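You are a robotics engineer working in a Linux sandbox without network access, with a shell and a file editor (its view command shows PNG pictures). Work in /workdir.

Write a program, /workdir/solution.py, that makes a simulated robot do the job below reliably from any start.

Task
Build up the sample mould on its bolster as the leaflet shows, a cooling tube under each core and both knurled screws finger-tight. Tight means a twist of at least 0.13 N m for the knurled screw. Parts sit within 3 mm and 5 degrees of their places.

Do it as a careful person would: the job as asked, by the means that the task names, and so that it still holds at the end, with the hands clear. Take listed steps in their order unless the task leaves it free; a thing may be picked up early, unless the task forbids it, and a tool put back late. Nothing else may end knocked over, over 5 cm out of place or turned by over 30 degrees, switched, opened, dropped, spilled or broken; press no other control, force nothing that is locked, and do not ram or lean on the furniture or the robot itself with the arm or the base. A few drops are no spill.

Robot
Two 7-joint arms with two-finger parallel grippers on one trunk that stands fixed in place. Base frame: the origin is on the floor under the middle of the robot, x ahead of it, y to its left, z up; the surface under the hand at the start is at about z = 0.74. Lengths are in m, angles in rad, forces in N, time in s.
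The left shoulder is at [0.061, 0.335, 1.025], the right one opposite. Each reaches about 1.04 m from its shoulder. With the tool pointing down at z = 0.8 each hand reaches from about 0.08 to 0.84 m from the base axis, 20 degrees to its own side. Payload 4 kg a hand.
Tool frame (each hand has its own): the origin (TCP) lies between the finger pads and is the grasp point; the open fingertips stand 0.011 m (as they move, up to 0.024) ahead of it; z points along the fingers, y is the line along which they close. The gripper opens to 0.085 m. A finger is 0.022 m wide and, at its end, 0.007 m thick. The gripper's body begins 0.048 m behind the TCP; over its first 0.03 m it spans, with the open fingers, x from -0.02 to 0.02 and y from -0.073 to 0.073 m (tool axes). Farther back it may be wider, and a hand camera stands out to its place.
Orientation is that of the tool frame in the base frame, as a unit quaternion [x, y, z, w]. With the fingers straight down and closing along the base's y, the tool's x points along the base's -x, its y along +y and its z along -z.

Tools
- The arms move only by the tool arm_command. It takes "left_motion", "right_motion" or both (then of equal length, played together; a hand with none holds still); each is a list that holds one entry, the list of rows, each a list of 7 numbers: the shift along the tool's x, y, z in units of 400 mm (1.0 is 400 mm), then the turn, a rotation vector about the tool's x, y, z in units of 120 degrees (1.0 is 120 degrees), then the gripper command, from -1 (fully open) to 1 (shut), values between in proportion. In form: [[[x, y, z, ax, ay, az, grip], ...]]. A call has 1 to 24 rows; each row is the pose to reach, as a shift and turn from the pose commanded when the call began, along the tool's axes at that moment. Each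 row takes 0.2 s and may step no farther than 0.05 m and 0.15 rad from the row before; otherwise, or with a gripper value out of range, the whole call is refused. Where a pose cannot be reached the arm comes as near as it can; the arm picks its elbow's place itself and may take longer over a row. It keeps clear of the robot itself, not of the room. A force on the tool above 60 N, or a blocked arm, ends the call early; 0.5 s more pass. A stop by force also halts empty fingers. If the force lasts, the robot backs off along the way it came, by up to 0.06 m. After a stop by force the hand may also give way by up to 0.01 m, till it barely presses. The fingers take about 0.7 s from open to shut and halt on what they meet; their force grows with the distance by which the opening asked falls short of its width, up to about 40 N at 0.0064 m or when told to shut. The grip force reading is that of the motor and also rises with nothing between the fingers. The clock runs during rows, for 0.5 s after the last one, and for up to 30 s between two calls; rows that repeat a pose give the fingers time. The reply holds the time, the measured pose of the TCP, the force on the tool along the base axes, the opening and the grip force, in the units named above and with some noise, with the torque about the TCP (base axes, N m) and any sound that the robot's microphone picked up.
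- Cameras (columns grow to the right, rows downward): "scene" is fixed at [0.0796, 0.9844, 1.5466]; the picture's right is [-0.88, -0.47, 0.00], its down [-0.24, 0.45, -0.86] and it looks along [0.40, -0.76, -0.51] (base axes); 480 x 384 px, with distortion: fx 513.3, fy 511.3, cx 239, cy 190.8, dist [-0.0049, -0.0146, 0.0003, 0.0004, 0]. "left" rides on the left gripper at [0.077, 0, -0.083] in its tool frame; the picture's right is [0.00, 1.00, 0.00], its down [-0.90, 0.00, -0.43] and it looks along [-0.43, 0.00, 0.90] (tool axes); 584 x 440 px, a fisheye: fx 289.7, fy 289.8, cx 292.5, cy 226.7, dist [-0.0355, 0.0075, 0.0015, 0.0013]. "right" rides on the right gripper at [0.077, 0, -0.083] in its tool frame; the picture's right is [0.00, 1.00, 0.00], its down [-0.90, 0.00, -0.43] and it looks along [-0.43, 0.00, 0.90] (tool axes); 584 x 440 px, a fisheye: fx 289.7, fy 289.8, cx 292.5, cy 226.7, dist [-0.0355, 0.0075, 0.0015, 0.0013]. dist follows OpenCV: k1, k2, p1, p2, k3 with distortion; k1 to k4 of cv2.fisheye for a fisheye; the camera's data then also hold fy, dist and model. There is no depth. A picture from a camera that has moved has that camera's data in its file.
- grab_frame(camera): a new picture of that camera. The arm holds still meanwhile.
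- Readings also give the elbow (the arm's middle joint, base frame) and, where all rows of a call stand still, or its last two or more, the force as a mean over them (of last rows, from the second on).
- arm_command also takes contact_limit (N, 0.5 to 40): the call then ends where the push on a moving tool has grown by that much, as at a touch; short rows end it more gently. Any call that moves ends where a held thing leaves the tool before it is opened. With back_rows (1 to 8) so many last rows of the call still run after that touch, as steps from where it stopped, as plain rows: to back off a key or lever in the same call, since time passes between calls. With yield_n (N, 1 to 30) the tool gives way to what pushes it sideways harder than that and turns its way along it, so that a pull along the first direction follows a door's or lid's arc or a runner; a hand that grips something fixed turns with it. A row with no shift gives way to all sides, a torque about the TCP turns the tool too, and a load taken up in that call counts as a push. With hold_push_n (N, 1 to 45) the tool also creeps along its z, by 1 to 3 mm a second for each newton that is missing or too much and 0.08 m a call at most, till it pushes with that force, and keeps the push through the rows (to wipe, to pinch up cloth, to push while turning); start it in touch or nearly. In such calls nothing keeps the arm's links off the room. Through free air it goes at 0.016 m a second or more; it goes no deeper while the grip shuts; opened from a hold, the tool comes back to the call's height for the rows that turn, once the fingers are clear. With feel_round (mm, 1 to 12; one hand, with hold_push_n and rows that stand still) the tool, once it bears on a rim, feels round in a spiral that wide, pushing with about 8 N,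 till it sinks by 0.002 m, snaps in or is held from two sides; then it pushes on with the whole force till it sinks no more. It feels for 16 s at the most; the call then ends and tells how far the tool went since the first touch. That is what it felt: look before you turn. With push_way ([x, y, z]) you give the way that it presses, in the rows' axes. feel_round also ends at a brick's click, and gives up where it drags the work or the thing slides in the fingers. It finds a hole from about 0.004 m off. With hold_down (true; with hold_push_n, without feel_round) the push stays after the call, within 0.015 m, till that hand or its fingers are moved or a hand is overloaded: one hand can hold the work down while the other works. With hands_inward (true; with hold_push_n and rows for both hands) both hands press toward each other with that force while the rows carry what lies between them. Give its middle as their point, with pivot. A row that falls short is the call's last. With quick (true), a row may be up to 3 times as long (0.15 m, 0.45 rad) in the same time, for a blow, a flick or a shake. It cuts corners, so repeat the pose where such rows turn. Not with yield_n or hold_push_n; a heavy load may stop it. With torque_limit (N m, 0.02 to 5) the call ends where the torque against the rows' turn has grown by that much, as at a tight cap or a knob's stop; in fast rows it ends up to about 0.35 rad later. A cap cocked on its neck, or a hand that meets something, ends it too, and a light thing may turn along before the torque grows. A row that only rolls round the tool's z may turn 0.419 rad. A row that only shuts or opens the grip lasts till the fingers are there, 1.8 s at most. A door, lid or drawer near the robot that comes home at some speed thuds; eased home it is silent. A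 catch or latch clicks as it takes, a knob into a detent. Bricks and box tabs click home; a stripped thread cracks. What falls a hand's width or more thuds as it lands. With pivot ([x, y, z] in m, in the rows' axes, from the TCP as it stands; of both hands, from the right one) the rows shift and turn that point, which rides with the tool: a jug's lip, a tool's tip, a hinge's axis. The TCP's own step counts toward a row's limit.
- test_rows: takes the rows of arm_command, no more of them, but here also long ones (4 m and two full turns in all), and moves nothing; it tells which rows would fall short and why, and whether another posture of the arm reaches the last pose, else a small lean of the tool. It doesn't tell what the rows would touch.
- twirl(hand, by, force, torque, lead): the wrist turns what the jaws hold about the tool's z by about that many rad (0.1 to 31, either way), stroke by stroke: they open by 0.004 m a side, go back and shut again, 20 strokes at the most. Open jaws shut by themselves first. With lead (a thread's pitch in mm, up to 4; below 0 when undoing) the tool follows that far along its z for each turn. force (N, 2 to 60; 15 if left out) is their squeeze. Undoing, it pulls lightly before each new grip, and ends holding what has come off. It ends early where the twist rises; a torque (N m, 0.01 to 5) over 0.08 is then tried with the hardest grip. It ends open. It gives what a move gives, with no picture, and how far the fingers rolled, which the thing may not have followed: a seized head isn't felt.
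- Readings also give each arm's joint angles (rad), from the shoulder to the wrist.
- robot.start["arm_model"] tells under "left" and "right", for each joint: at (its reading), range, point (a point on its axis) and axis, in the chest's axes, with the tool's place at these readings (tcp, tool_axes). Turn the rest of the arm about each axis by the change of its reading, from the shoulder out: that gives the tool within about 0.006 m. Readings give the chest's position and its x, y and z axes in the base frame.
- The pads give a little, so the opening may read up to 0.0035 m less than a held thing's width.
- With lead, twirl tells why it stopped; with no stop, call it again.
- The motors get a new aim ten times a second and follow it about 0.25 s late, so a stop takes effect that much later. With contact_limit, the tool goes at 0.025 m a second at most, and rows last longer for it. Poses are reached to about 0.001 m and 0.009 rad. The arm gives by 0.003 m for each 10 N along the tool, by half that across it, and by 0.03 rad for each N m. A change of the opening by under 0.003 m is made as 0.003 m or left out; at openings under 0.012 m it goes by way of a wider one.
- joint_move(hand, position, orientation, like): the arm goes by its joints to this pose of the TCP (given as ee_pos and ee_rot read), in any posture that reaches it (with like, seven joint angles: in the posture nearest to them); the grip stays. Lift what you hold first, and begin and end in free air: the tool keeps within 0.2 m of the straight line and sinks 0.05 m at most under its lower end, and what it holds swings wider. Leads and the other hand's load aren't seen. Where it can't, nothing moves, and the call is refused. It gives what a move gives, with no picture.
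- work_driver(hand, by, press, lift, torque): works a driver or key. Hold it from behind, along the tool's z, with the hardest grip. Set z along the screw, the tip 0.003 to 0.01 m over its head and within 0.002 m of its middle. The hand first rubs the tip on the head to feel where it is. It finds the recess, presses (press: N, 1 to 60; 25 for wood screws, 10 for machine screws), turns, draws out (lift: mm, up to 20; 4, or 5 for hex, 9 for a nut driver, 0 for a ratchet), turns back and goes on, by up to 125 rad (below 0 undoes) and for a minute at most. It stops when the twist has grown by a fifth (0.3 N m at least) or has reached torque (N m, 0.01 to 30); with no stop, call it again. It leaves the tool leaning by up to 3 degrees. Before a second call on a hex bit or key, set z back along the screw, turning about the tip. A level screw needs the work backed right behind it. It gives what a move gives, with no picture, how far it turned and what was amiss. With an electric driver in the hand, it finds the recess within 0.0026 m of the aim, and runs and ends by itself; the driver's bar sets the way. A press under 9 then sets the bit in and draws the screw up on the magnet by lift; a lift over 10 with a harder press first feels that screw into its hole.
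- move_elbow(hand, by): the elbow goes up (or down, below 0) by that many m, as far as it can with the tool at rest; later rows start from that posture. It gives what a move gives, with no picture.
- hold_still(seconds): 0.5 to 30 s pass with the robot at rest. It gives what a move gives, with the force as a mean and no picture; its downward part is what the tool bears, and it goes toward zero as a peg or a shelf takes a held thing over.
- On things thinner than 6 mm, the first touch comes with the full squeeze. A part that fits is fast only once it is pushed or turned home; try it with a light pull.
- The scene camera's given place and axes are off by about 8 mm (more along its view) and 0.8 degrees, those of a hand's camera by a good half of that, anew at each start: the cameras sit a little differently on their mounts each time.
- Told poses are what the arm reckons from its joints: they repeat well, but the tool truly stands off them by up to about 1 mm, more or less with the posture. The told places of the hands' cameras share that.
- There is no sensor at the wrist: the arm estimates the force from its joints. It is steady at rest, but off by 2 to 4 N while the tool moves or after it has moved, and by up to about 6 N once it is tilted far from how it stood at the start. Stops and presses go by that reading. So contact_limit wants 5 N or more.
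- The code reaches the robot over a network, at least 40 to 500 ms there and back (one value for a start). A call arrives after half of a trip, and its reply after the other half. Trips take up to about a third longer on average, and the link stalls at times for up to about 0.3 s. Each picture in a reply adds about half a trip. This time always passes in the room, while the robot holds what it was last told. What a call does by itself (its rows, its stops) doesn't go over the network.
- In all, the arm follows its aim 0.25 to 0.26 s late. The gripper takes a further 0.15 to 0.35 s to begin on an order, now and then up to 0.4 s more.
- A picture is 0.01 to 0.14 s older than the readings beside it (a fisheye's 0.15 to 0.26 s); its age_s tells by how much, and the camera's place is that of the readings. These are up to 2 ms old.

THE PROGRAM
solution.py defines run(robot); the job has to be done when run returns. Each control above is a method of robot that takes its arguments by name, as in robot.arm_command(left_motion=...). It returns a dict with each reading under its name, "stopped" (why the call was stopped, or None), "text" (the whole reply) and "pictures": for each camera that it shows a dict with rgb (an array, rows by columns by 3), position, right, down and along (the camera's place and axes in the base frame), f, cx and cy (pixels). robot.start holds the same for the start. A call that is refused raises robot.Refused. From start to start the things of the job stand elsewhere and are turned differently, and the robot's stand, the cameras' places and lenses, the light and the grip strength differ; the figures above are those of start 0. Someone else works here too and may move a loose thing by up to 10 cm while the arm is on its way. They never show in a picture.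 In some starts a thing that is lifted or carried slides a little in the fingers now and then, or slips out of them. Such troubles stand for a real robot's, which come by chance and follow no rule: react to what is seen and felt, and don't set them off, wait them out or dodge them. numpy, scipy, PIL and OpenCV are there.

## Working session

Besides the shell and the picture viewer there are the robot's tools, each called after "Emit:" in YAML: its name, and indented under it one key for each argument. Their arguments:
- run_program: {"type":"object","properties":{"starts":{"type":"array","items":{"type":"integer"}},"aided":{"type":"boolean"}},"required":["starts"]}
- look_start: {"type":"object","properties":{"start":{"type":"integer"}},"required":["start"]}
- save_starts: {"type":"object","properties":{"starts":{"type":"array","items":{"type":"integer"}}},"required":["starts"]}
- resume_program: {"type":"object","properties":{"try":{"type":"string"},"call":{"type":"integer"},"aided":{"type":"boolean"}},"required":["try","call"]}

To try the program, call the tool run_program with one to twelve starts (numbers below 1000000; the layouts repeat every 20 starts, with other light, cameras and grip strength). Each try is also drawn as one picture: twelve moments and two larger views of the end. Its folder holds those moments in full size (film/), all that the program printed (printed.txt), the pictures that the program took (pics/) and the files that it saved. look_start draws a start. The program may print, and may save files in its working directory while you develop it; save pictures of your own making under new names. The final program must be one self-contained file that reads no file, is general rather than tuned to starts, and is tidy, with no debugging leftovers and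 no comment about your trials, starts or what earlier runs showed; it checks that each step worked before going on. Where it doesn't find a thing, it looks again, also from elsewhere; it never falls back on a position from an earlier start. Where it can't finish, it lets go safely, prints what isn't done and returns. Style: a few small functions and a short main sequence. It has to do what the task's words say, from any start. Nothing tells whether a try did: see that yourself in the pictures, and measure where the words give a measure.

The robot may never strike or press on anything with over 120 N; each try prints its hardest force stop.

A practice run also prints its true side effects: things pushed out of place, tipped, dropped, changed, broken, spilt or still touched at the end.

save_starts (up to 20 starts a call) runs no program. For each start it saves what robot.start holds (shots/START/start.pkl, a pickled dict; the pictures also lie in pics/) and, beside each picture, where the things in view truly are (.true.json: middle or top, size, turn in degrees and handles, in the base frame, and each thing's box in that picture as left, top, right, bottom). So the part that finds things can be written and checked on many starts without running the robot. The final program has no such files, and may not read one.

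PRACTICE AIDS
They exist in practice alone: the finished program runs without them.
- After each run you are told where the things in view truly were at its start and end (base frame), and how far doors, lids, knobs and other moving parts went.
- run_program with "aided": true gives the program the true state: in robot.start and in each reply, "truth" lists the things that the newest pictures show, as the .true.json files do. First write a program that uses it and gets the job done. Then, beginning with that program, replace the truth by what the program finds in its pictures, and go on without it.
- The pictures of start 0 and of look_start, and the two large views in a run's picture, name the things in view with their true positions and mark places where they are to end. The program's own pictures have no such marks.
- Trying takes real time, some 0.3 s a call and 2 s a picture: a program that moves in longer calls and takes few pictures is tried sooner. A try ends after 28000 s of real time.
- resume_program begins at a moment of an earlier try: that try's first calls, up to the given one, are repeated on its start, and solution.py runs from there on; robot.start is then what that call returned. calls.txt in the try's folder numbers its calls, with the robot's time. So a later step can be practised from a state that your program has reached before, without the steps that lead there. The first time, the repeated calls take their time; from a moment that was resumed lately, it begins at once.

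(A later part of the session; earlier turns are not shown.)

```bash
cd /workdir && cat src/p1_*.py src/p2_*.py
```

```text
"""Builds up the sample mould on its bolster, in the order of the leaflet.

The hand cameras are calibrated on the bolster and then survey the bench.  Each part is looked at
again from close by, gripped in a way that clears its neighbours, eased into its seat and checked.
Lengths are in metres and angles in radians; the tables of shapes are in millimetres.
"""
from dataclasses import dataclass
from functools import cache, partial, reduce
from itertools import chain, islice, pairwise, product

import cv2
import numpy as np
from scipy import ndimage
from scipy.optimize import least_squares
from scipy.spatial.distance import directed_hausdorff
from scipy.spatial.transform import Rotation

# ------------------------------------------------------------------ shapes

MM = 1e-3
UP = np.array([0., 0., 1.])
TABLE, PLATE, DECK = .74, .752, .792            # heights of bench, base plate and bolster top
BLOCK = np.array([.075, .115])                  # half size of the bolster
BENCH = np.array([[-.225, -.585], [.33, .585]])   # where things may lie, from the bolster's middle
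BRASS, COPPER, PALE, DARK = range(4)            # colour classes
SQUARE = np.array([(1, 1), (-1, 1), (-1, -1), (1, -1)])
POCKETS = [(x, y) for x in (.036, -.036) for y in (.046, -.046)]
ROWS = [(.036, 0.), (-.036, 0.)]
HOLES = ([(0., 0., .007), (.048, .096, .01), (-.048, -.096, .008)] + [(*xy, .0055) for xy in ROWS]
         + [(*xy, .0165) for xy in POCKETS])    # in the bolster's top: x, y, radius
THREAD = .006                                   # how far a screw goes down as it is tightened
KEEPER = np.array([.072, .022])                 # half size of a keeper bar
KEEPER_HOLES = [(-.046, .0135), (0., .0055), (.046, .0135)]


@dataclass
class Kind:
    title: str
    colour: int
    profile: list       # (radius, height) from the foot up
    bore: float         # radius of the hole in its top
    width: float        # across the place where it is gripped
    tips: float         # height of the fingertips on it when it is upright
    rests: list         # slopes of its axis (degrees) when it lies on its side
    seats: list         # places on the bolster
    rim: float          # height over the bolster top at which its foot first meets a rim
    home: float         # height of its foot over the bolster top when it is seated
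    early: float = 0    # how far short of home it is let go, to slide down by itself
    grooves: tuple = ()     # heights of the lines that show round its flank

    def __post_init__(self):
        for name in ('profile', 'bore', 'width', 'tips', 'rim', 'home', 'early', 'grooves'):
            setattr(self, name, np.array(getattr(self, name)) * MM)
        self.radius, self.height = self.profile.max(0)
        self.length = max(self.height, 2 * self.radius if self.rests or self.bore else 2 * KEEPER[0])
        self.shades = [BRASS, COPPER] if self.colour < PALE else [PALE, DARK]

    def radius_at(self, height):
        return np.interp(height, self.profile[:, 1], self.profile[:, 0], left=0, right=0)


def pillar(title, r, seat):
    profile = [(r, 0), (r, 24), (r + 3, 24), (r + 3, 30), (r, 30), (r, 78), (r - 2.5, 88)]
    return Kind(title, PALE, profile, 0, 2 * r, 50, [-3], [seat], 0, -24, 0, (44.4, 46.2, 56.4, 58.2, 68.4, 70.2))


KINDS = {
    'tube': Kind('cooling tube', BRASS, [(5, 0), (5, 14), (6.5, 14), (6.5, 16), (5, 17.5), (5, 49), (4, 50)],
                 3, 10, 29, [-2.5], POCKETS, -12, -24),
    'puller': Kind('sprue puller', COPPER, [(7, 0), (7, 24), (9, 24), (9, 47), (8, 48)],
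                   2.7, 18, 29, [0], [(0., 0.)], 0, -24),
    'core': Kind('core', PALE, [(16, 0), (16, 12), (12.7, 12), (12.7, 49), (11, 51)],
                 0, 25.5, 23, [-5], POCKETS, 26, -12),
    'keeper': Kind('keeper bar', DARK, [(22, 0), (22, 12)], 0, 44, 1.5, [], ROWS, 41, 0, 28),
    'screw': Kind('knurled screw', PALE, [(4, 0), (5, 1), (5, 20), (10, 20), (10, 31), (9, 32)],
                  0, 20, 17, [0, 17], ROWS, 12, -2),
    'ring': Kind('stripper ring', COPPER, [(20, 0), (20, 12)], 13.5, 40, 1.5, [], POCKETS, 41, 12),
    'thick': pillar('thick guide pillar', 10, (.048, .096)),
    'thin': pillar('thin guide pillar', 8, (-.048, -.096)),
}


def ramp(x, zero, one):
    return np.clip((x - zero) / (one - zero), 0, 1)


def rot_y(a):
    c, s = np.cos(a), np.sin(a)
    return np.array([[c, 0, s], [0, 1, 0], [-s, 0, c]])


def rot_z(a):
    c, s = np.cos(a), np.sin(a)
    return np.array([[c, -s, 0], [s, c, 0], [0, 0, 1]])


def turned(vector):
    return Rotation.from_rotvec(vector).as_matrix()


def turn_of(R):
    return Rotation.from_matrix(R).as_rotvec()


def unit(v):
    return v / (np.linalg.norm(v, axis=-1, keepdims=True) + 1e-12)


def bearing(v):
    return np.arctan2(v[1], v[0])


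def placed(pose, xy, z):
    """Points given in the flat frame pose = (x, y, yaw), at height z, in the base frame."""
    xy = np.asarray(xy, float) @ rot_z(pose[2])[:2, :2].T + pose[:2]
    return np.concatenate([xy, np.full(xy.shape[:-1] + (1,), z)], -1)


def box_distance(x, y, half_x, half_y):
    a, b = abs(x) - half_x, abs(y) - half_y
    return np.sqrt(np.maximum(a, 0) ** 2 + np.maximum(b, 0) ** 2) + np.minimum(np.maximum(a, b), 0)


@dataclass
class Pose:
    p: np.ndarray
    R: np.ndarray

    def __matmul__(self, other):
        return Pose(self.p + self.R @ other.p, self.R @ other.R)

    def inverse(self):
        return Pose(-self.R.T @ self.p, self.R.T)

    def apply(self, points):
        return points @ self.R.T + self.p

    def raised(self, dz):
        return Pose(self.p + dz * UP, self.R)


@dataclass(eq=False)
class Part:
    """The pose's origin is the middle of the foot, its z the axis, its x along a keeper bar."""
    name: str
    pose: Pose

    @property
    def kind(self):
        return KINDS[self.name]

    @property
    def axis(self):
        return self.pose.R[:, 2]

    @property
    def lying(self):
        return bool(self.axis[2] < .9)

    @property
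    def middle(self):
        return self.at(self.kind.height / 2)

    @property
    def bottom(self):
        return self.hull()[:, 2].min()

    def at(self, height):
        return self.pose.p + height * self.axis

    def hull(self):
        """Points all round the part."""
        if self.name == 'keeper':
            return self.pose.apply(np.vstack([placed((0, 0, 0), KEEPER * SQUARE, h) for h in (0, self.kind.height)]))
        return self.pose.apply(np.array([(r * np.cos(a), r * np.sin(a), h)
                                         for r, h in self.kind.profile for a in np.arange(8) * np.pi / 4]))

    def raised(self, dz):
        return Part(self.name, self.pose.raised(dz))

    def nudged(self, twist):
        """The part shifted and turned about its middle by the two halves of the twist."""
        return posed(self.name, self.middle + twist[:3], turned(twist[3:]) @ self.pose.R)

    def solids(self):
        """Rounded boxes that stand on the floor: x, y, yaw, half x, half y, rounding, top."""
        if self.name == 'keeper':
            yaw = bearing(self.pose.R[:, 0])
            half = ((self.hull() - self.middle) @ rot_z(yaw)).max(0)
            return [(*self.middle[:2], yaw, *half[:2], 0, self.middle[2] + half[2])]
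        out, steep, flat = [], abs(self.axis[2]), np.hypot(*self.axis[:2])
        for (r0, h0), (r1, h1) in pairwise(self.kind.profile):
            r, half, middle = max(r0, r1), (h1 - h0) / 2, self.at((h0 + h1) / 2)
            if half > .75 * MM:
                top = middle[2] + half * steep + r * flat + MM * steep
                out.append((*middle[:2], bearing(self.axis), half * flat, r * (1 - steep), r * steep, top))
        return out


def standing(name, xy, yaw=0., floor=TABLE):
    return Part(name, Pose(np.array([*xy[:2], floor]), rot_z(yaw)))


def posed(name, middle, R):
    """A part by its middle and axes; of the axes in which it looks the same, those with z or else x uppermost."""
    if R[2, 2] < 0 and name in ('keeper', 'ring'):
        R = R @ rot_y(np.pi)
    if R[2, 2] < .999 and name != 'keeper':
        R = R @ rot_z(bearing(R[2]))
    return Part(name, Pose(middle - R[:, 2] * KINDS[name].height / 2, R))


def lying(name, xy, yaw, slope=0., floor=TABLE):
    """A part on its side with its middle over xy and its top end toward yaw."""
    r, h = KINDS[name].profile.T
    z = floor + np.max(r * np.cos(slope) - (h - h.max() / 2) * np.sin(slope))
    return posed(name, np.array([*xy[:2], z]), rot_z(yaw + np.pi) @ rot_y(slope - np.pi / 2))


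def bolster_solids(pose):
    """The block, its base plate, the bolt heads and the hose nipples."""
    boxes = [((0, 0), *BLOCK, 0, DECK), ((0, 0), .076, .145, 0, PLATE)]
    boxes += [((x, y), 0, 0, .0095, PLATE + .009) for x in (.046, -.046) for y in (.13, -.13)]
    boxes += [((-.084, y), .009, .007, 0, PLATE + .02) for y in (.085, -.085)]
    return [(*placed(pose, xy, 0)[:2], pose[2], *size) for xy, *size in boxes]


def leaflet_hull(pose):
    return np.vstack([placed(pose, [(x, .212), (x, -.212)], z) for x, z in ((0, TABLE), (.14, 1.01), (.2, TABLE))])


def leaflet_solids(pose):
    """The leaning leaflet as a flight of steps; pose is the middle of its lower edge."""
    return [(*placed(pose, (.11 + x / 2, 0), 0)[:2], pose[2], .11 - x / 2, .212, 0, TABLE + 1.9 * x + .012)
            for x in np.arange(0, .138, .006)]


def distances(points, solids, upward=1.):
    """Signed distances of the points (columns) to the solids (rows); height counts 'upward' times."""
    x, y, yaw, half_x, half_y, rounding, top = np.reshape(solids, (-1, 7)).T[..., None]
    dx, dy, c, s = points[:, 0] - x, points[:, 1] - y, np.cos(yaw), np.sin(yaw)
    side = box_distance(c * dx + s * dy, c * dy - s * dx, half_x, half_y) - rounding
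    return box_distance(side + 1, (points[:, 2] - top) * upward + 1, 1, 1)


def near(solids, point, reach):
    """Those of the solids that stand within reach of the point, seen from above."""
    return np.array(solids)[distances(np.array([[*point[:2], TABLE]]), solids)[:, 0] < reach]


def floor_under(solids, point):
    return near(solids, point, 0)[:, 6].max(initial=TABLE)
# ------------------------------------------------------------------ seeing

CELL = .0015        # grid of the maps of the bench
VOXEL = .0025       # grid of the search for a part in any pose
FILLED = .2         # how well such a part must fill what is seen there
SPAN = 24           # pixels searched to either side of an edge
LEVEL, RISING, FREE = range(3)      # how a part may move in a fit: on its floor, also up and down, any way


def sample(image, uv):
    flat = np.float32(uv).reshape(-1, uv.shape[-2], 2)
    return cv2.remap(image, flat, None, cv2.INTER_LINEAR).reshape(uv.shape[:-1] + image.shape[2:])


def grid(low, high, step, z):
    x, y = np.meshgrid(np.arange(low[0], high[0], step), np.arange(low[1], high[1], step), indexing='ij')
    return np.stack([x, y, np.full_like(x, z)], -1)


@cache
def window(shape, centre):
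    """Mask of the part of a hand camera's picture that the rim of the lens and the open fingers leave free."""
    v, u = np.indices(shape) - np.reshape(centre[::-1], (2, 1, 1))
    return np.float32(((v < 40) | (abs(u) < 80) & (v < 175)) & (np.hypot(u, v) < 292))


class View:
    """A picture of a hand camera; mount corrects its told pose (shift and turn, camera axes)."""

    def __init__(self, picture, mount=np.zeros(6)):
        self.pixels, self.dist = np.uint8(picture['rgb']), picture['dist']
        axes = np.array([picture['right'], picture['down'], picture['along']]).T
        self.told = Pose(np.array(picture['position']), Rotation.from_matrix(axes).as_matrix())
        self.focal = np.array([picture['f'], picture['fy']])
        self.centre = np.array([picture['cx'], picture['cy']])
        self.clear = window(self.pixels.shape[:2], tuple(self.centre))
        self.remount(mount)

    @property
    def rgb(self):
        return np.float32(self.pixels)

    def remount(self, mount):
        self.pose = self.told @ Pose(mount[:3], turned(mount[3:6]))
        return self

    def project(self, points):
        q = (points - self.pose.p) @ self.pose.R
        r = np.hypot(q[..., 0], q[..., 1]) + 1e-12
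        angle = np.arctan2(r, q[..., 2])
        bent = angle * np.polyval([*self.dist[::-1], 1], angle * angle)
        return q[..., :2] * (bent / r)[..., None] * self.focal + self.centre

    def normals(self, points, tangents):
        """Unit vectors in the picture across the edges that run along the tangents."""
        return unit(self.project(points + MM * tangents) - self.project(points))[:, ::-1] * [1, -1]

    def cover(self, corners):
        """Mask of the convex body with these corners."""
        share = np.linspace(0, 1, 12 if len(corners) <= 8 else 1)[:, None, None, None]
        points = (corners[:, None] * share + corners * (1 - share)).reshape(-1, 3)
        points = points[(points - self.pose.p) @ self.pose.R[:, 2] > .01]
        mask = np.zeros(self.clear.shape, np.uint8)
        if len(points) > 2:
            cv2.fillConvexPoly(mask, cv2.convexHull(np.int32(self.project(points))), 1)
        return cv2.dilate(mask, np.ones((3, 3)))

    def classify(self, bolster):
        """Colour classes, judged against the green of the bench, and where they can be told."""
        log = np.log(cv2.GaussianBlur(self.rgb, (0, 0), .6) + 8)
        tint = np.dstack([log[..., 0] - log[..., 1], log[..., 2] - log[..., 1], log[..., 1]])
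        bench = grid(*(BENCH * .95 + bolster[:2]), .005, TABLE)
        uv = self.project(bench)
        seen = sample(tint, uv)[(sample(self.clear, uv) > .99) & (np.linalg.norm(bench - self.pose.p, axis=-1) < .5)]
        green = seen[seen[:, 0] < -.14]
        red, blue, light = np.moveaxis(tint - (np.median(green, 0) if len(green) else [-.3, -.11, 5]), -1, 0)
        grey = ramp(red, .1, .22) * ramp(blue, -.04, .04) * ramp(blue, .34, .26)
        warm, hue = ramp(red, .04, .16) * ramp(blue, -.04, -.16), np.degrees(np.arctan2(red, -blue))
        self.classes = np.float32(np.dstack([warm * ramp(hue, 65, 55), warm * ramp(hue, 42, 52),
                                             grey * ramp(light, -.3, -.05), grey * ramp(light, -.1, -.25)]))
        self.telling = self.clear.copy()
        return self

    def ignore_bolster(self, bolster):
        """Leaves out of the maps the grey in front of the bolster."""
        bare = 1 - self.cover(np.vstack([placed(bolster, BLOCK * SQUARE, z) for z in (PLATE, DECK)]))
        self.telling = np.minimum(self.telling, np.maximum(bare, self.classes[..., :PALE].max(-1)))
        return self

    def ignore(self, hulls):
        """Leaves out of the maps what lies behind these convex bodies."""
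        for corners in hulls:
            self.telling *= 1 - self.cover(corners)
        return self

    def keep_news(self, old):
        """Keeps the colour classes only where an older view from the same place does not show the same."""
        flat = (np.dstack(np.indices(self.clear.shape)[::-1]) - self.centre) / self.focal
        flat = cv2.fisheye.undistortPoints(flat.reshape(-1, 1, 2), np.eye(3), np.array(self.dist)).reshape(flat.shape)
        rays = np.dstack([flat, np.ones(self.clear.shape)]) @ self.pose.R.T
        uv = old.project(self.pose.p + rays * (DECK - self.pose.p[2]) / np.minimum(rays[..., 2:], -.05))
        now, then = (cv2.GaussianBlur(image, (0, 0), .8) + 20 for image in (self.rgb, sample(old.rgb, uv)))
        gain = np.median(now / then, (0, 1))
        now, then = (np.log(np.minimum(image, 275 * np.minimum(gain, 1))) for image in (now, then * gain))
        change = np.linalg.norm(now - np.clip(now, cv2.erode(then, None), cv2.dilate(then, None)), axis=-1)
        self.classes *= np.maximum(ramp(change, .04, .16), self.clear - sample(old.telling, uv))[..., None]
        return self


def spot_bolster(views):
    """Rough pose of the bolster from its pattern of holes, and how well that fits (0 to 1)."""
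    area, patch = grid((.15, -.55), (1., .55), .003, DECK), grid((-.069, -.108), (.07, .109), .003, 0)
    best = 0., None
    for view in views:
        image = sample(np.log(view.rgb[..., ::2].mean(-1) + 10), view.project(area))
        for yaw in np.radians(np.arange(-30, 31, 3)):
            u, v, _ = np.moveaxis(patch @ rot_z(yaw), -1, 0)
            pattern = -sum(ramp(np.hypot(u - x, v - y), r + .002, r - .002) / (1 + (r > .01)) for x, y, r in HOLES)
            score = cv2.matchTemplate(image, np.float32(pattern), cv2.TM_CCOEFF_NORMED)
            at = np.unravel_index(score.argmax(), score.shape)
            if score[at] > best[0]:
                best = score[at], np.r_[(area[at] - patch[0, 0])[:2], yaw]
    return best


def trace_outline(view, bolster, reach):
    """Points of the bolster's upper edge, where they show within reach pixels, and their normals."""
    corners = BLOCK * SQUARE
    sides = np.roll(corners, -1, 0) - corners
    xy = (corners[:, None] + np.linspace(.05, .95, 24)[:, None] * sides[:, None]).reshape(-1, 2)
    points = placed(bolster, xy, DECK)
    normals = -view.normals(points, placed([0, 0, bolster[2]], np.repeat(sides, 24, 0), 0))
    steps = np.arange(-reach - 2, reach + 2.1, .25)
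    lines = view.project(points)[:, None] + steps[:, None] * normals[:, None]
    fall = -4 * ndimage.gaussian_filter1d(sample(view.rgb[..., ::2].min(-1), lines), 3, order=1)
    peak = fall[:, 8:-8].argmax(1) + 8
    a, b, c = (fall[np.arange(len(xy)), peak + k] for k in (-2, 0, 2))
    offset = steps[peak] + .25 * np.clip((a - c) / (a - 2 * b + c - 1e-6), -2, 2)
    good = (b > 6) & (sample(view.clear, lines).min(1) > .99)
    return xy[good], (view.project(points) + offset[:, None] * normals)[good], normals[good]


def calibrate(views, bolster):
    """A camera's mount error and the bolster's pose from views of it, with the misfit in pixels."""
    def misfit(x):
        errors = [np.sum((view.remount(x).project(placed(x[6:9], xy, DECK)) - uv) * normals, 1) + bloom
                  for view, (xy, uv, normals), bloom in zip(views, traces, x[9:])]
        return np.concatenate(errors + [x[:3] / .01, x[3:6] / .03, x[9:] * 2])

    x = np.r_[np.zeros(6), bolster, np.zeros(len(views))]
    for reach in (14, 6, 3, 2):
        traces = [trace_outline(view.remount(x), x[6:9], reach) for view in views]
        x = least_squares(misfit, x, loss='cauchy', f_scale=reach / 6, x_scale='jac').x
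    return x[:6], x[6:9], np.median(abs(misfit(x)))


def level_map(views, low, high, z, step=CELL, quorum=.1):
    """What the views agree to see at height z: the grid, and one map for each colour class."""
    points = grid(low, high, step, z)
    total, weight = np.zeros((*points.shape[:2], 4), np.float32), np.zeros(points.shape[:2], np.float32)
    for view in views:
        off = np.hypot(*np.moveaxis(points - view.pose.p, -1, 0)[:2]) / (1.3 * (view.pose.p[2] - z))
        for under in ndimage.find_objects(np.uint8(off < 1)):
            uv = view.project(points[under])
            share = np.float32(sample(view.telling, uv) * ramp(off[under], 1, .5))
            total[under] += sample(view.classes, uv) * share[..., None]
            weight[under] += share
    return points, cv2.split(total / np.maximum(weight[..., None] + .05, quorum))


def match_shape(points, image, shape, size, yaws, least):
    """Places (score, x, y, yaw) where the map is full inside a shape and empty just around it."""
    half = int(size / CELL) + 6
    cells = (np.moveaxis(np.indices((2 * half + 1,) * 2), 0, -1) - half) * CELL
    best, turn = np.full(image.shape, -1, np.float32), np.zeros(image.shape)
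    for yaw in np.radians(yaws):
        d = shape(*np.moveaxis(cells @ rot_z(yaw)[:2, :2], -1, 0))
        inner, outer = ramp(d, 0, -CELL), ramp(d, 0, CELL) * ramp(d, .005 + CELL, .005)
        kernel = np.float32(inner / inner.sum() - outer / outer.sum())
        score = cv2.filter2D(image, -1, kernel, borderType=cv2.BORDER_CONSTANT)
        turn[score > best] = yaw
        best = np.maximum(best, score)
    peaks = (best > least) & (best == cv2.dilate(best, np.ones((9, 9))))
    return sorted(zip(best[peaks], *points[peaks].T[:2], turn[peaks]), reverse=True)


def spot_leaflet(views, bolster):
    """Pose of the middle of the leaflet's lower edge, or None."""
    points, maps = level_map(views, bolster[:2] + (.05, -.45), bolster[:2] + (.42, .45), TABLE)
    found = match_shape(points, maps[PALE], lambda x, y: np.where(x > .01, 1, box_distance(x - .1, y, .11, .21)),
                        .215, range(-30, 31, 2), .5)
    return np.r_[placed(found[0][1:], (-.01, 0), 0)[:2], found[0][3]] if found else None


def spot_racks(views, low, high):
    """Solids of the wooden racks: the warm patches that are broader than any part."""
    points, maps = level_map(views, low, high, TABLE + .02)
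    disc = cv2.getStructuringElement(cv2.MORPH_ELLIPSE, (19, 19))
    wood = cv2.morphologyEx(np.uint8(ndimage.binary_fill_holes(np.maximum(maps[BRASS], maps[COPPER]) > .5)), cv2.MORPH_OPEN, disc)
    racks = []
    for outline in cv2.findContours(wood, cv2.RETR_EXTERNAL, cv2.CHAIN_APPROX_NONE)[0]:
        centre, size, angle = cv2.minAreaRect(outline[:, 0, ::-1].copy())
        half = (np.array(size) + 1) * CELL / 2
        if half.max() > .06:
            racks.append((*(points[0, 0, :2] + np.array(centre) * CELL), np.radians(angle), *half, 0, TABLE + .021))
    return racks


def plan_shape(name, on_side):
    """Signed distance to the outline of a part as it shows from above."""
    kind = KINDS[name]
    if name == 'keeper':
        return lambda x, y: np.max([box_distance(x, y, *KEEPER)] + [r - np.hypot(x - c, y) for c, r in KEEPER_HOLES], 0)
    if on_side:
        shown = .8 if kind.colour == PALE else 1        # the flanks of bright steel mirror the bench
        return lambda x, y: np.maximum(abs(y) - shown * kind.radius_at(x + kind.height / 2), abs(x) - kind.height / 2)
    outer, inner = kind.radius_at(kind.height - MM), kind.bore if name == 'ring' else -1
    return lambda x, y: np.maximum(np.hypot(x, y) - outer, inner - np.hypot(x, y))


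def spot_parts(views, low, high, names):
    """Guesses (score, part), best first, at upright and lying parts of these kinds."""
    levels = {z: level_map(views, low, high, TABLE + z) for z in (.01, .024, .05, .088)}
    guesses = []
    for name in names:
        kind = KINDS[name]
        ways = [(False, TABLE, kind.height, range(0, 180, 4) if name == 'keeper' else [0])] * (name != 'screw')
        ways += [(True, floor, kind.radius, range(0, 360, 12)) for floor in (TABLE, PLATE) if kind.rests]
        for on_side, floor, height, yaws in ways:
            points, maps = levels[min(levels, key=lambda z: abs(TABLE + z - floor - height))]
            size = .076 if name == 'keeper' else max(kind.radius, kind.height / 2 * on_side)
            for score, *xy, yaw in match_shape(points, maps[kind.colour], plan_shape(name, on_side), size, yaws, .33):
                guesses.append((score, lying(name, xy, yaw, floor=floor) if on_side else standing(name, xy, yaw)))
    return sorted(guesses, key=lambda guess: -guess[0])
```

```bash
cd /workdir && cat src/p3_*.py src/p4_*.py
```

```text
def inside(part, points):
    """Which points, given in the part's own frame, lie in its metal."""
    x, y, z = np.moveaxis(points, -1, 0)
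    kind, r = part.kind, np.hypot(x, y)
    if part.name in ('keeper', 'ring'):
        return (plan_shape(part.name, False)(x, y) < -.2 * MM) & (z > 0) & (z < kind.height)
    return r < kind.radius_at(z) - .2 * MM


def edge_curves(part, eye):
    """The part's rims, and its flanks as seen from the eye, as rows of points in its own frame."""
    kind = part.kind
    if part.name == 'keeper':
        rims = [(x, r, h) for x, r in KEEPER_HOLES for h in (0, kind.height)]
        lines = [line for h in (0, kind.height) for line in pairwise(placed((0, 0, 0), KEEPER * SQUARE[[*range(4), 0]], h))]
    else:
        rims = [(0, r, h) for r, h in kind.profile] + [(0, kind.bore, h) for h in (0, kind.height) if kind.bore]
        rims += [(0, kind.radius_at(h), h) for h in kind.grooves]
        lines = [(rot_z(a) @ (r0, 0, h0), rot_z(a) @ (r1, 0, h1))
                 for (r0, h0), (r1, h1) in pairwise(kind.profile) if h1 - h0 > 3 * MM
                 for a in bearing(eye) + np.arccos(min(1, r0 / np.hypot(*eye[:2]))) * np.array([1, -1])]
    curves = [np.linspace(a, b, int(np.linalg.norm(b - a) / .002) + 3)[1:-1] for a, b in lines]
    for x, r, h in rims:
        a = np.arange(0, 2 * np.pi, .0015 / r)
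        curves.append(np.column_stack([x + r * np.cos(a), r * np.sin(a), np.full_like(a, h)]))
    return curves


def visible_edges(part, view, solids):
    """Points of the part's edges that neither it nor the solids hide, and their normals in the view."""
    eye = part.pose.inverse().apply(view.pose.p)
    curves = edge_curves(part, eye)
    points, tangents = np.vstack(curves), unit(np.vstack([np.gradient(c, axis=0) for c in curves]))
    rays = points + np.arange(.001, .09, .0015)[:, None, None] * unit(eye - points)
    far = part.pose.apply(rays[::3].reshape(-1, 3))
    hidden = (distances(far, near(solids, part.middle, .12)) < -MM).reshape(-1, len(points))
    points, tangents = part.pose.apply(points), tangents @ part.pose.R.T
    shown = ~inside(part, rays).any(0) & ~hidden.any(0) & (sample(view.clear, view.project(points[None]))[0] > .99)
    return points[shown], view.normals(points[shown], tangents[shown])


def best_views(views, part):
    """Up to three of the nearest views that show all of the part, or else the nearest one."""
    nearest = sorted(views, key=lambda view: np.linalg.norm(view.pose.p - part.middle))[:6]
    return [view for view in nearest if sample(view.clear, view.project(part.hull()[None])).min() > .99][:3] or nearest[:1]


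def edge_strengths(view, points, normals):
    """How sharply the colour changes along each normal, in half pixels from -SPAN to SPAN."""
    lines = view.project(points)[:, None] + np.arange(-SPAN, SPAN + .1, .5)[:, None] * normals[:, None]
    change = ndimage.gaussian_filter1d(np.log(sample(view.rgb, lines) + 20), 1.6, axis=1, order=1)
    change = np.linalg.norm(3 * change - 2.1 * change.mean(-1, keepdims=True), axis=-1)     # hue counts more than shade
    return change / (change + .05)


def freedoms(part, freedom):
    """The twists by which the part may be fitted, each moving its far points about a unit."""
    bar = part.name == 'keeper'
    axes = [*part.pose.R.T[:2 + bar]] if freedom == FREE else [UP] * (part.lying or bar)
    turns = [np.r_[0, 0, 0, axis / np.linalg.norm(np.cross(axis, part.hull() - part.middle), axis=1).max()] for axis in axes]
    return np.vstack([np.eye(2 if freedom == LEVEL else 3, 6), *turns])


def fit_edges(part, views, solids, reach, freedom):
    """The part moved, within about reach, onto its edges in the views; and their strength in each."""
    twists = freedoms(part, freedom)
    scatter = np.random.default_rng(0).normal(size=(500, len(twists)))
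    for spread in reach / np.array([2, 4, 12]):
        edges = [visible_edges(part, view, solids) for view in views]
        if min(len(points) for points, _ in edges) < 10:
            return part, np.zeros(len(views))
        strength = np.vstack([edge_strengths(view, *edge) for view, edge in zip(views, edges)])
        gains = np.hstack([[np.sum((view.project(p + MM * (t[:3] + np.cross(t[3:], p - part.middle))) - view.project(p)) * n, 1)
                            for t in twists] for view, (p, n) in zip(views, edges)]) / MM
        blurred = ndimage.gaussian_filter1d(strength, spread * abs(gains[:2]).mean(), axis=1)
        best = np.zeros(len(twists))
        for shrink in (1, .5, .25, .12):
            tries = best + scatter * spread * shrink
            at = np.clip(np.rint(2 * (tries @ gains + SPAN)), 0, 4 * SPAN).astype(int)
            best = tries[np.argsort(blurred[np.arange(len(blurred)), at].sum(1))[-8:]].mean(0)
        part = part.nudged(best @ twists)
    owner = np.repeat(range(len(views)), [len(points) for points, _ in edges])
    at = np.clip(np.rint(2 * (best @ gains + SPAN)), 0, 4 * SPAN).astype(int)
    return part, ndimage.mean(strength[np.arange(len(at)), at], owner, range(len(views)))


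def best_fit(guesses, views, solids, reach, freedom):
    """The best of the guesses once they are fitted to the views, and its mean edge strength."""
    fits = [fit_edges(guess, views, solids, reach, freedom) for guess in guesses]
    return max(((part, edges.mean()) for part, edges in fits), key=lambda fit: fit[1])


def measure(part, views, solids, floor):
    """The part as close views show it, at rest unless it clearly leans; and its edge strength."""
    name, middle, yaw = part.name, part.middle, bearing(part.axis)
    if part.lying:
        guesses = [lying(name, middle + rolled * part.pose.R[:, 1], way, np.radians(slope), floor)
                   for way, slope, rolled in product((yaw, yaw + np.pi), part.kind.rests, (0, .009, -.009))]
        guesses = [guess for guess in guesses if abs(guess.middle[2] - middle[2]) < .008] or [part]
    else:
        guesses = [posed(name, middle, rot_z(bearing(part.pose.R[:, 0])))]
    counts = [len(visible_edges(part, view, solids)[0]) for view in views]
    views = [view for view, count in zip(views, counts) if count >= .4 * max(counts)]
    found, score = best_fit(guesses, views, solids, .007, LEVEL if part.lying else RISING)
    leaning, rival = best_fit([part, found], views, solids, .007, FREE)
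    if rival > score + .04 and leaning.bottom > TABLE - .002:
        return leaning, rival
    return found.raised((floor - found.bottom) * (abs(floor - found.bottom) < .004)), score


@cache
def probes(name):
    """Points in a part, and points just around it, from its middle."""
    part, rng = standing(name, (0, 0)), np.random.default_rng(0)
    points = np.stack(np.mgrid[[slice(-a, a, MM) for a in abs(part.hull() - part.middle).max(0) + .005]], -1)
    body = inside(part, points + UP * part.kind.height / 2)
    shell = ndimage.binary_dilation(body, iterations=4) & ~body
    return rng.choice(points[body], 150), rng.choice(points[shell], 150)


class Cloud:
    """The space that the views agree to see filled with the colours of these kinds of part."""

    def __init__(self, names, views, low, high, bolster, solids, step=VOXEL):
        self.origin, self.step = np.r_[low, TABLE - step], step
        shades = {shade for name in names for shade in KINDS[name].shades}
        heights, points = np.arange(TABLE - step, DECK + .1, step), grid(low, high, step, 0)
        levels = (level_map(views, low, high, z, step, 1.5)[1] for z in heights)
        density = np.dstack([np.minimum(sum(maps[shade] for shade in shades), 1) ** 2 for maps in levels])
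        holes = [(*placed(bolster, hole[:2], 0)[:2], 0, 0, 0, hole[2], 1) for hole in HOLES]
        floor = reduce(np.maximum, (solid[6] * (distances(points.reshape(-1, 3), solid)[0] < -MM) for solid in solids))
        floor[distances(points.reshape(-1, 3), holes).min(0) < MM] = TABLE
        taken = heights < floor.reshape(*points.shape[:2], 1) - .002
        self.density, self.worth = np.where(taken, 0, density), np.where(taken, -2, density)

    def peaks(self):
        """The places where the cloud is thickest, best first."""
        smooth = ndimage.gaussian_filter(self.density, .005 / self.step)
        cells = np.argwhere((smooth > .2) & (smooth == ndimage.maximum_filter(smooth, int(.07 / self.step))))
        return self.origin + cells[np.argsort(-smooth[tuple(cells.T)])] * self.step

    def fill(self, name, middle, R):
        """How well parts with these middles and axes fill the cloud and keep out of the solids."""
        def mean(volume, points):
            cells = (middle[..., None, :] + points @ np.swapaxes(R, -1, -2) - self.origin) / self.step
            return ndimage.map_coordinates(volume, np.moveaxis(cells, -1, 0), order=0, mode='nearest').mean(-1)

        body, shell = probes(name)
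        return mean(self.worth, body) - .6 * mean(self.density, shell)

    def guesses(self, name, place, count=800):
        """Different poses in which a part near the place fills the cloud well, found by random climbs."""
        rng, lever = np.random.default_rng(0), KINDS[name].length / 2
        points = self.origin + np.argwhere(self.density > .3) * self.step
        middle = rng.choice(np.vstack([place, points[np.linalg.norm(points - place, axis=1) < lever + .025]]), count)
        R = turned(rng.normal(size=(count, 3)) * 2)
        score = self.fill(name, middle, R)
        for spread in np.geomspace(.012, .001, 80):
            shift, turn = rng.normal(size=(2, count, 3)) * rng.random((2, count, 1)) * spread
            tries = middle + shift, turned(2 * turn / lever) @ R
            rival = self.fill(name, *tries)
            for old, new in zip((middle, R, score), (*tries, rival)):
                old[rival > score] = new[rival > score]
        found = []
        for i in np.argsort(-score)[:np.sum(score > FILLED)]:
            part = posed(name, middle[i], R[i])
            if len(found) < 30 and all(directed_hausdorff(part.hull(), other.hull())[0] > .006 for other in found):
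                found.append(part)
        return found

    def rate(self, guess, views, solids):
        """How well the guess, once it is fitted to close views, explains their edges and the cloud; and that fit."""
        part, edges = fit_edges(guess, views, solids, .008, FREE)
        counts = [len(visible_edges(part, view, solids)[0]) for view in views]
        return max((edges - .25) @ counts, 0) * self.fill(part.name, part.middle, part.pose.R), part
# ------------------------------------------------------------------ the arms

UPPER, FORE, HAND = .4208, .3143, .3095         # links, from the shoulder to the TCP
LIMITS = np.array([3.05, 2.19, 3.05, 2.53, 3.05, 2.04, 3.05])
LENS = np.array([.077, 0, -.083])
OPEN, PAD = .085, .011                          # widest opening, half width of a finger


class Trouble(Exception):
    """A step did not go as planned."""


class Refusal(Trouble):
    """The robot would not do a move."""


def facing(heading, tilt=0.):
    """Tool axes: fingers down, camera toward the heading, and the fingers leaning that way by tilt."""
    return rot_z(heading) @ rot_y(-tilt) @ np.diag([1., -1, -1])


def fingertip(opening):
    """How far the fingertips stand ahead of the TCP."""
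    return np.sqrt(.0575 ** 2 - (.037 - (OPEN - opening) / 2) ** 2) - .033


@cache
def hand_shape(width, opening):
    """Points all over the hand, in the tool frame, as its fingers go between two openings."""
    inner, outer, tip = width / 2 / MM, opening / 2 / MM, fingertip(min(width, opening)) / MM
    boxes = [(5, -11, 11, inner, outer + 7.7, tip - 7, tip), (6, -11, 11, inner, outer + 13.5, tip - 39, tip - 7),
             (10, -15, 15, inner, outer + 33, tip - 50, tip - 39), (12, -20, 20, inner, outer + 42, -48, tip - 50),
             (12, -20, 20, 0, 75, -95, -48), (12, -55, -32, 0, 17, -117, -78),
             (12, 40, 98, 0, 25, -112, -78), (12, 37, 82, 0, 45, -155, -135)]
    half = [rot_z(a) @ (40 if z > -200 else 47, 0, z) for z in range(-95, -310, -16) for a in np.linspace(0, np.pi, 9)]
    for step, *ends in boxes:
        ends = np.reshape(ends, (3, 2))
        points = np.array(list(product(*[np.linspace(a, b, int((b - a) / step) + 2) for a, b in ends])))
        half.extend(points[np.isclose(points[..., None], ends).any((1, 2))])
    return np.vstack([half, np.multiply(half, (1, -1, 1))]) * MM


class Arm:
    def __init__(self, robot, side):
        self.robot, self.side, self.sign = robot, side, 1 if side == 'left' else -1
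        self.shoulder = np.array([.06, .33 * self.sign, 1.025])
        self.senses = np.array([-self.sign, 1, self.sign, 1, self.sign, 1, self.sign])
        self.mount, self.bias = np.zeros(6), np.zeros(3)     # errors of its camera and of its reckoning
        self.opening, self.load, self.failures = OPEN, None, []
        self.read(robot.start)

    def read(self, reply):
        """Takes in the readings of a reply, and tells why the call was stopped, if it was."""
        position, rotation, self.joints, self.width = (
            np.array(reply[f'{self.side}_{key}']) for key in ('ee_pos', 'ee_rot', 'joint angles', 'grip_width'))
        self.pose = Pose(position, Rotation.from_quat(rotation).as_matrix())
        return reply['stopped']

    def call(self, tool, **arguments):
        try:
            return self.read(getattr(self.robot, tool)(**arguments))
        except self.robot.Refused as refusal:
            raise Refusal(refusal) from None

    def azimuth(self, point):
        return bearing(point - self.shoulder)

    def posture(self, pose):
        """Joint angles, with the elbow up, that put the tool there; None if it is out of reach."""
        wrist = pose.p - HAND * pose.R[:, 2] - self.shoulder
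        d = np.linalg.norm(wrist)
        if not .25 < d < .73:
            return None
        bend = np.arccos((d * d - UPPER ** 2 - FORE ** 2) / (2 * UPPER * FORE))
        lean = np.arccos(wrist[2] / d) - np.arccos((UPPER ** 2 + d * d - FORE ** 2) / (2 * UPPER * d))
        M = (rot_z(bearing(wrist)) @ rot_y(lean + bend)).T @ pose.R @ rot_z(np.pi)
        side = 1 if M[0, 2] > 0 else -1
        roll, pitch = bearing(side * M[:, 2]), side * np.arccos(np.clip(M[2, 2], -1, 1))
        spin = bearing(((rot_z(roll) @ rot_y(pitch)).T @ M)[:, 0])
        joints = np.array([bearing(wrist), lean, 0, bend, roll, pitch, spin])
        return joints * self.senses if (abs(joints) < LIMITS - .06).all() else None

    def forward(self, joints):
        a = joints * self.senses
        upper = rot_z(a[0]) @ rot_y(a[1])
        fore = upper @ rot_z(a[2]) @ rot_y(a[3])
        hand = fore @ rot_z(a[4]) @ rot_y(a[5]) @ rot_z(a[6] + np.pi)
        return Pose(self.shoulder + UPPER * upper[:, 2] + FORE * fore[:, 2] + HAND * hand[:, 2], hand)

    def strain(self, pose):
        """How awkward it is for this arm to work at the pose and to rise from it; failures there count too."""
        postures = [self.posture(pose), self.posture(pose.raised(.12))]
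        if any(joints is None for joints in postures):
            return np.inf
        swing, _, _, bend, roll, pitch, spin = np.transpose(postures)
        failures = sum(np.linalg.norm(old.p - pose.p) < .03 and np.vdot(old.R, pose.R) > 2.88 for old in self.failures)
        return (.015 * spin[0] ** 2 + .1 * ramp(swing[0], .3, 1.3) + .3 * ramp(bend.min(), .7, .2)
                + .3 * ramp(abs(pitch).min(), .4, 0) + .3 * ramp(abs(roll).max(), .9, 1.4) + .3 * failures)

    def shape(self):
        """Points all over the hand and what it holds, in the tool frame."""
        if self.load is None:
            return hand_shape(self.opening, self.opening)
        return np.vstack([hand_shape(float(self.width), float(self.width)), self.load.hull()])

    def jump(self, pose):
        """Goes to the pose by the joints."""
        return self.call('joint_move', hand=self.side, position=pose.p.tolist(), like=self.posture(pose).tolist(),
                         orientation=Rotation.from_matrix(pose.R).as_quat().tolist())

    def motion(self, poses):
        moves = [self.pose.inverse() @ pose for pose in poses]
        rows = [[*move.p / .4, *turn_of(move.R) / np.radians(120), 1 - 2 * self.opening / OPEN] for move in moves]
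        return {self.side + '_motion': [np.array(rows).tolist()]}

    def can_follow(self, poses):
        return f'{self.side} hand would fall short' not in self.robot.test_rows(**self.motion(poses))

    def follow(self, poses, **options):
        """Goes through the poses, one a row, unless it is stopped."""
        for first in range(0, len(poses), 24):
            if stopped := self.call('arm_command', **self.motion(poses[first:first + 24]), **options):
                return stopped

    def slide(self, pose, step=.02, **options):
        """Goes to the pose in a straight line, in rows of about that step."""
        move = self.pose.inverse() @ pose
        count = int(np.clip(np.linalg.norm(move.p) / step + 1, 1, 24))
        return self.follow([self.pose @ Pose(move.p * share, turned(turn_of(move.R) * share))
                            for share in np.arange(1, count + 1) / count], **options)

    def grip(self, opening):
        self.opening = float(opening)
        self.slide(self.pose)

    def look(self, stand):
        """A view from where the hand has been sent."""
        self.call('hold_still', seconds=.5)
        view = View(self.robot.grab_frame(camera=self.side)['pictures'][self.side], self.mount)
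        view.arm, view.stand = self, stand
        return view
```

```bash
cd /workdir && cat src/p5_*.py
```

```text
# ------------------------------------------------------------------ planning

SPARE = .0015                       # between a fingertip and what the part rests on
APPROACH, RELEASE = .01, .007       # how much wider than a part the fingers are before and after
FLOOR = (0, 0, 0, 2, 2, 0, TABLE)


@dataclass
class Move:
    cost: float
    arm: Arm
    part: Part
    goal: Part
    width: float
    pick: Pose
    place: Pose

    @property
    def seats(self):
        return bool(self.goal.bottom > TABLE + .02)


def clearances(points, solids, upward=3):
    """How near the points come to each of the solids close by; height counts 'upward' times."""
    close = solids[distances(points[::11], solids).min(1) < .045]
    gaps = [distances(points[points[:, 2] < solid[6] + .018 / upward], solid, upward).min(initial=1) for solid in close]
    return np.array(gaps + [1.])


def easiest(arm, poses, shape, solids, budget):
    """Cost and index of the tool pose that is best to reach and keeps the hand clearest."""
    best, strains = (budget, None), [arm.strain(pose) for pose in poses]
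    solids = near(solids, poses[0].p, .4)
    for i in np.argsort(strains):
        if strains[i] >= best[0] - .05:
            break
        gaps = clearances(poses[i].apply(shape), solids)
        cost = strains[i] + np.linalg.norm(np.exp(-gaps / .0025))
        if cost < best[0] and gaps.min() > .5 * MM:
            best = cost, i
    return best


def rest_slope(part):
    """The slope, nearest to its own, at which the part can lie on its side."""
    return min(np.radians(part.kind.rests or [0]), key=lambda slope: abs(np.sin(slope) - part.axis[2]))


def pinch(kind, R, tip):
    """The width between pads that end at the tip, in the frame of a round part; 0 if they miss its axis."""
    height, angle = np.mgrid[0:kind.height:101j, 0:2 * np.pi:17j]
    skin = np.dstack([np.cos(angle), np.sin(angle), 0 * angle]) * kind.radius_at(height)[..., None]
    x, y, z = np.moveaxis((np.array([0 * skin, skin]) + height[..., None] * UP - tip) @ R, -1, 0)
    axis, pinched = (abs(x) < PAD - MM / 2) & (z < -MM / 2) & (z > -.035)
    return round(float(np.ptp(y[1][pinched])), 4) if axis.mean() * kind.height > .003 else 0


def hold(part, R, tip):
    """Pose of the tool in the part's frame, and the width that it grips; the fingertips keep off the floor."""
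    kind, width = part.kind, float(part.kind.width)
    if part.lying and kind.rests:
        rest = lying(part.name, (0, 0), 0, rest_slope(part))
        corners = rest.pose.apply(placed((0, 0, 0), SQUARE * (PAD, kind.height / 2 + APPROACH), 0) @ R.T + tip)
        tip = (tip[0] + max(0, TABLE + SPARE - corners[:, 2].min()) / rest.pose.R[2, 0], *tip[1:])
        width = pinch(kind, R, tip)
    return Pose(tip - R[:, 2] * fingertip(width), R), width


def axial_holds(part):
    """Holds from the top end, which leave the foot free, each with its drawback."""
    kind, tilts, offsets = part.kind, (0, 12, -12, 24, -24, 36), (0, 4, -4, 7, -7)
    if part.name == 'keeper':
        offsets += (14, -14, 22, -22, 36, -36, 50, -50)
    elif part.lying:
        tilts, offsets = (-32, -26, -38, -20, -44, -14, -54), (0, 4, 7)
    for tilt, offset in product(tilts, offsets):
        R = facing(0, np.radians(tilt))
        tip = offset * MM, 0, kind.tips + PAD * abs(R[2, 0])
        yield .004 * abs(tilt - tilts[0]) + .03 * abs(offset), *hold(part, R, tip)


def flank_holds(part):
    """Holds on a lying part from above, across it or by its two ends, each with its drawback."""
    kind, middle = part.kind, part.kind.height / 2
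    depths = [(0, min(kind.radius, .012)), (.6, .003)]
    for tilt, turn, (drawback, depth) in product((0, 15, -15, 30, -30, 50, -50), np.arange(4) * np.pi / 2, depths):
        R, drawback = facing(0, -np.pi / 2) @ rot_z(turn) @ rot_y(np.radians(tilt)), drawback + .004 * abs(tilt)
        if abs(R[1, 1]) > .5:
            for along in np.linspace(-.004, kind.height + .004, 9):
                grasp, width = hold(part, R, (-depth, 0, along))
                yield drawback + 15 * abs(along - middle) + 30 * (2 * kind.radius - width), grasp, width
        elif kind.height < OPEN - APPROACH and abs(tilt) < 40:
            for offset in (0, .005, -.005, .009, -.009):
                yield drawback + .4 + 30 * abs(offset), *hold(part, R, (-depth, offset, middle))


def spins(part):
    """The poses in which the part looks the same."""
    count = 2 if part.name == 'keeper' else 24 if abs(part.axis[2]) > .9 else 1
    return [Part(part.name, Pose(part.pose.p, part.pose.R @ rot_z(2 * np.pi * k / count))) for k in range(count)]


def best_move(arms, part, goals, solids):
    """The best way for one of the arms to bring the part to one of the goals, or None."""
    if not goals:
        return None
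    ways = flank_holds(part) if goals[0].lying else axial_holds(part)
    ways = sorted((way for way in ways if way[2]), key=lambda way: way[0])
    parts, goals = spins(part), [spin for goal in goals for spin in spins(goal)]
    best, bound = None, 9.
    for (drawback, grasp, width), arm in product(ways, arms):
        if drawback >= bound - .05:
            break
        picks, places = ([spin.pose @ grasp for spin in group] for group in (parts, goals))
        first, i = easiest(arm, picks, hand_shape(width, width + APPROACH), solids, bound - drawback)
        if i is not None:
            second, k = easiest(arm, places, hand_shape(width, width + RELEASE), solids, bound - drawback - first)
            if k is not None:
                bound = drawback + first + second
                best = Move(bound, arm, part, goals[k], width, picks[i], places[k])
    return best


def free_spots(bench, part):
    """A few roomy places on the bench, within easy reach, to which the part may be moved."""
    points = grid(*(BENCH * .8 + bench.bolster[:2]), .02, TABLE).reshape(-1, 3)
    room = distances(points, bench.solids(part)[1:]).min(0)
    reach = np.hypot(points[:, 0] - .06, abs(points[:, 1]) - .33)
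    way = np.linalg.norm(points - part.middle, axis=1)
    merit = np.minimum(room, .08) - .3 * abs(reach - .58) - .03 * way - (points[:, 1] * part.middle[1] < 0) * .02
    spots = []
    for point in points[np.argsort(-merit)]:
        if len(spots) < 4 and all(np.linalg.norm(point - spot) > .07 for spot in spots):
            spots.append(point)
    return spots


def stops(bench, part):
    """Poses on free spots for the part: upright if it is so, or else with its top toward an arm."""
    if not part.lying or part.name == 'keeper':
        return [standing(part.name, xy) for xy in free_spots(bench, part)]
    return [lying(part.name, xy, bench.arm_beside(xy).azimuth(xy) + np.pi + turn, rest_slope(part))
            for xy in free_spots(bench, part) for turn in (.4, -.4)]


def move_toward(bench, part, seat, solids):
    """The move that brings the part to the seat, or else to a place and pose from which it can get there."""
    def onward(start):
        if start.lying and start.name != 'screw':
            return best_move(bench.arms, start, [standing(start.name, xy) for xy in free_spots(bench, part)], solids)
        return best_move(bench.arms, start, [seat.raised(seat.kind.early)], solids)

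    return onward(part) or best_move(bench.arms, part, list(islice(filter(onward, stops(bench, part)), 3)), solids)


def move_aside(bench, other, part):
    """The move that takes another part well away from this one."""
    goals = [stop for stop in stops(bench, other) if np.linalg.norm(stop.middle - part.middle) > .15]
    return best_move(bench.arms, other, goals, bench.solids(other))


def plan(bench, seat, seen):
    """The best move toward filling the seat, rather with a part seen from close by; else one that makes room."""
    wanted = bench.wanted(seat)
    moves = filter(None, (move_toward(bench, part, seat, bench.solids(part)) for part in wanted))
    if move := min(moves, key=lambda move: move.cost - 2 * move.seats - .5 * (move.part in seen), default=None):
        return move
    gaps = {(other, part): distances(part.hull(), other.solids()).min()
            for other, part in product(bench.loose, wanted) if other is not part}
    neighbours = sorted((pair for pair in gaps if gaps[pair] < .08), key=gaps.get)
    neighbours.sort(key=lambda pair: not move_toward(bench, pair[1], seat, bench.solids(*pair)))
    return next(filter(None, (move_aside(bench, *pair) for pair in neighbours)), None)


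def best_drag(bench, part):
    """Arm, way and first pose of the tool for drawing a part toward the most room."""
    arm, solids = bench.arm_beside(part.middle), bench.solids(part)
    walls, headings = solids[solids[:, 6] > part.bottom + .003], np.arange(16) * np.pi / 8
    way = max((.03 * rot_z(a)[:, 0] for a in headings), key=lambda way: distances(part.hull() + way, walls).min())
    poses = [Pose(top_of(part) + ahead * way - R[:, 2] * fingertip(0), R) for tilt, ahead in product((0, .2, -.2), (0, .2))
             for R in (facing(heading, tilt) for heading in headings)]
    _, i = easiest(arm, poses, hand_shape(0., 0.), np.vstack([solids, solids - np.r_[way, 0, 0, 0, 0]]), 9.)
    if i is None:
        raise Trouble(f'a {part.kind.title} lies where the fingers cannot get at it')
    return arm, way, poses[i]
```

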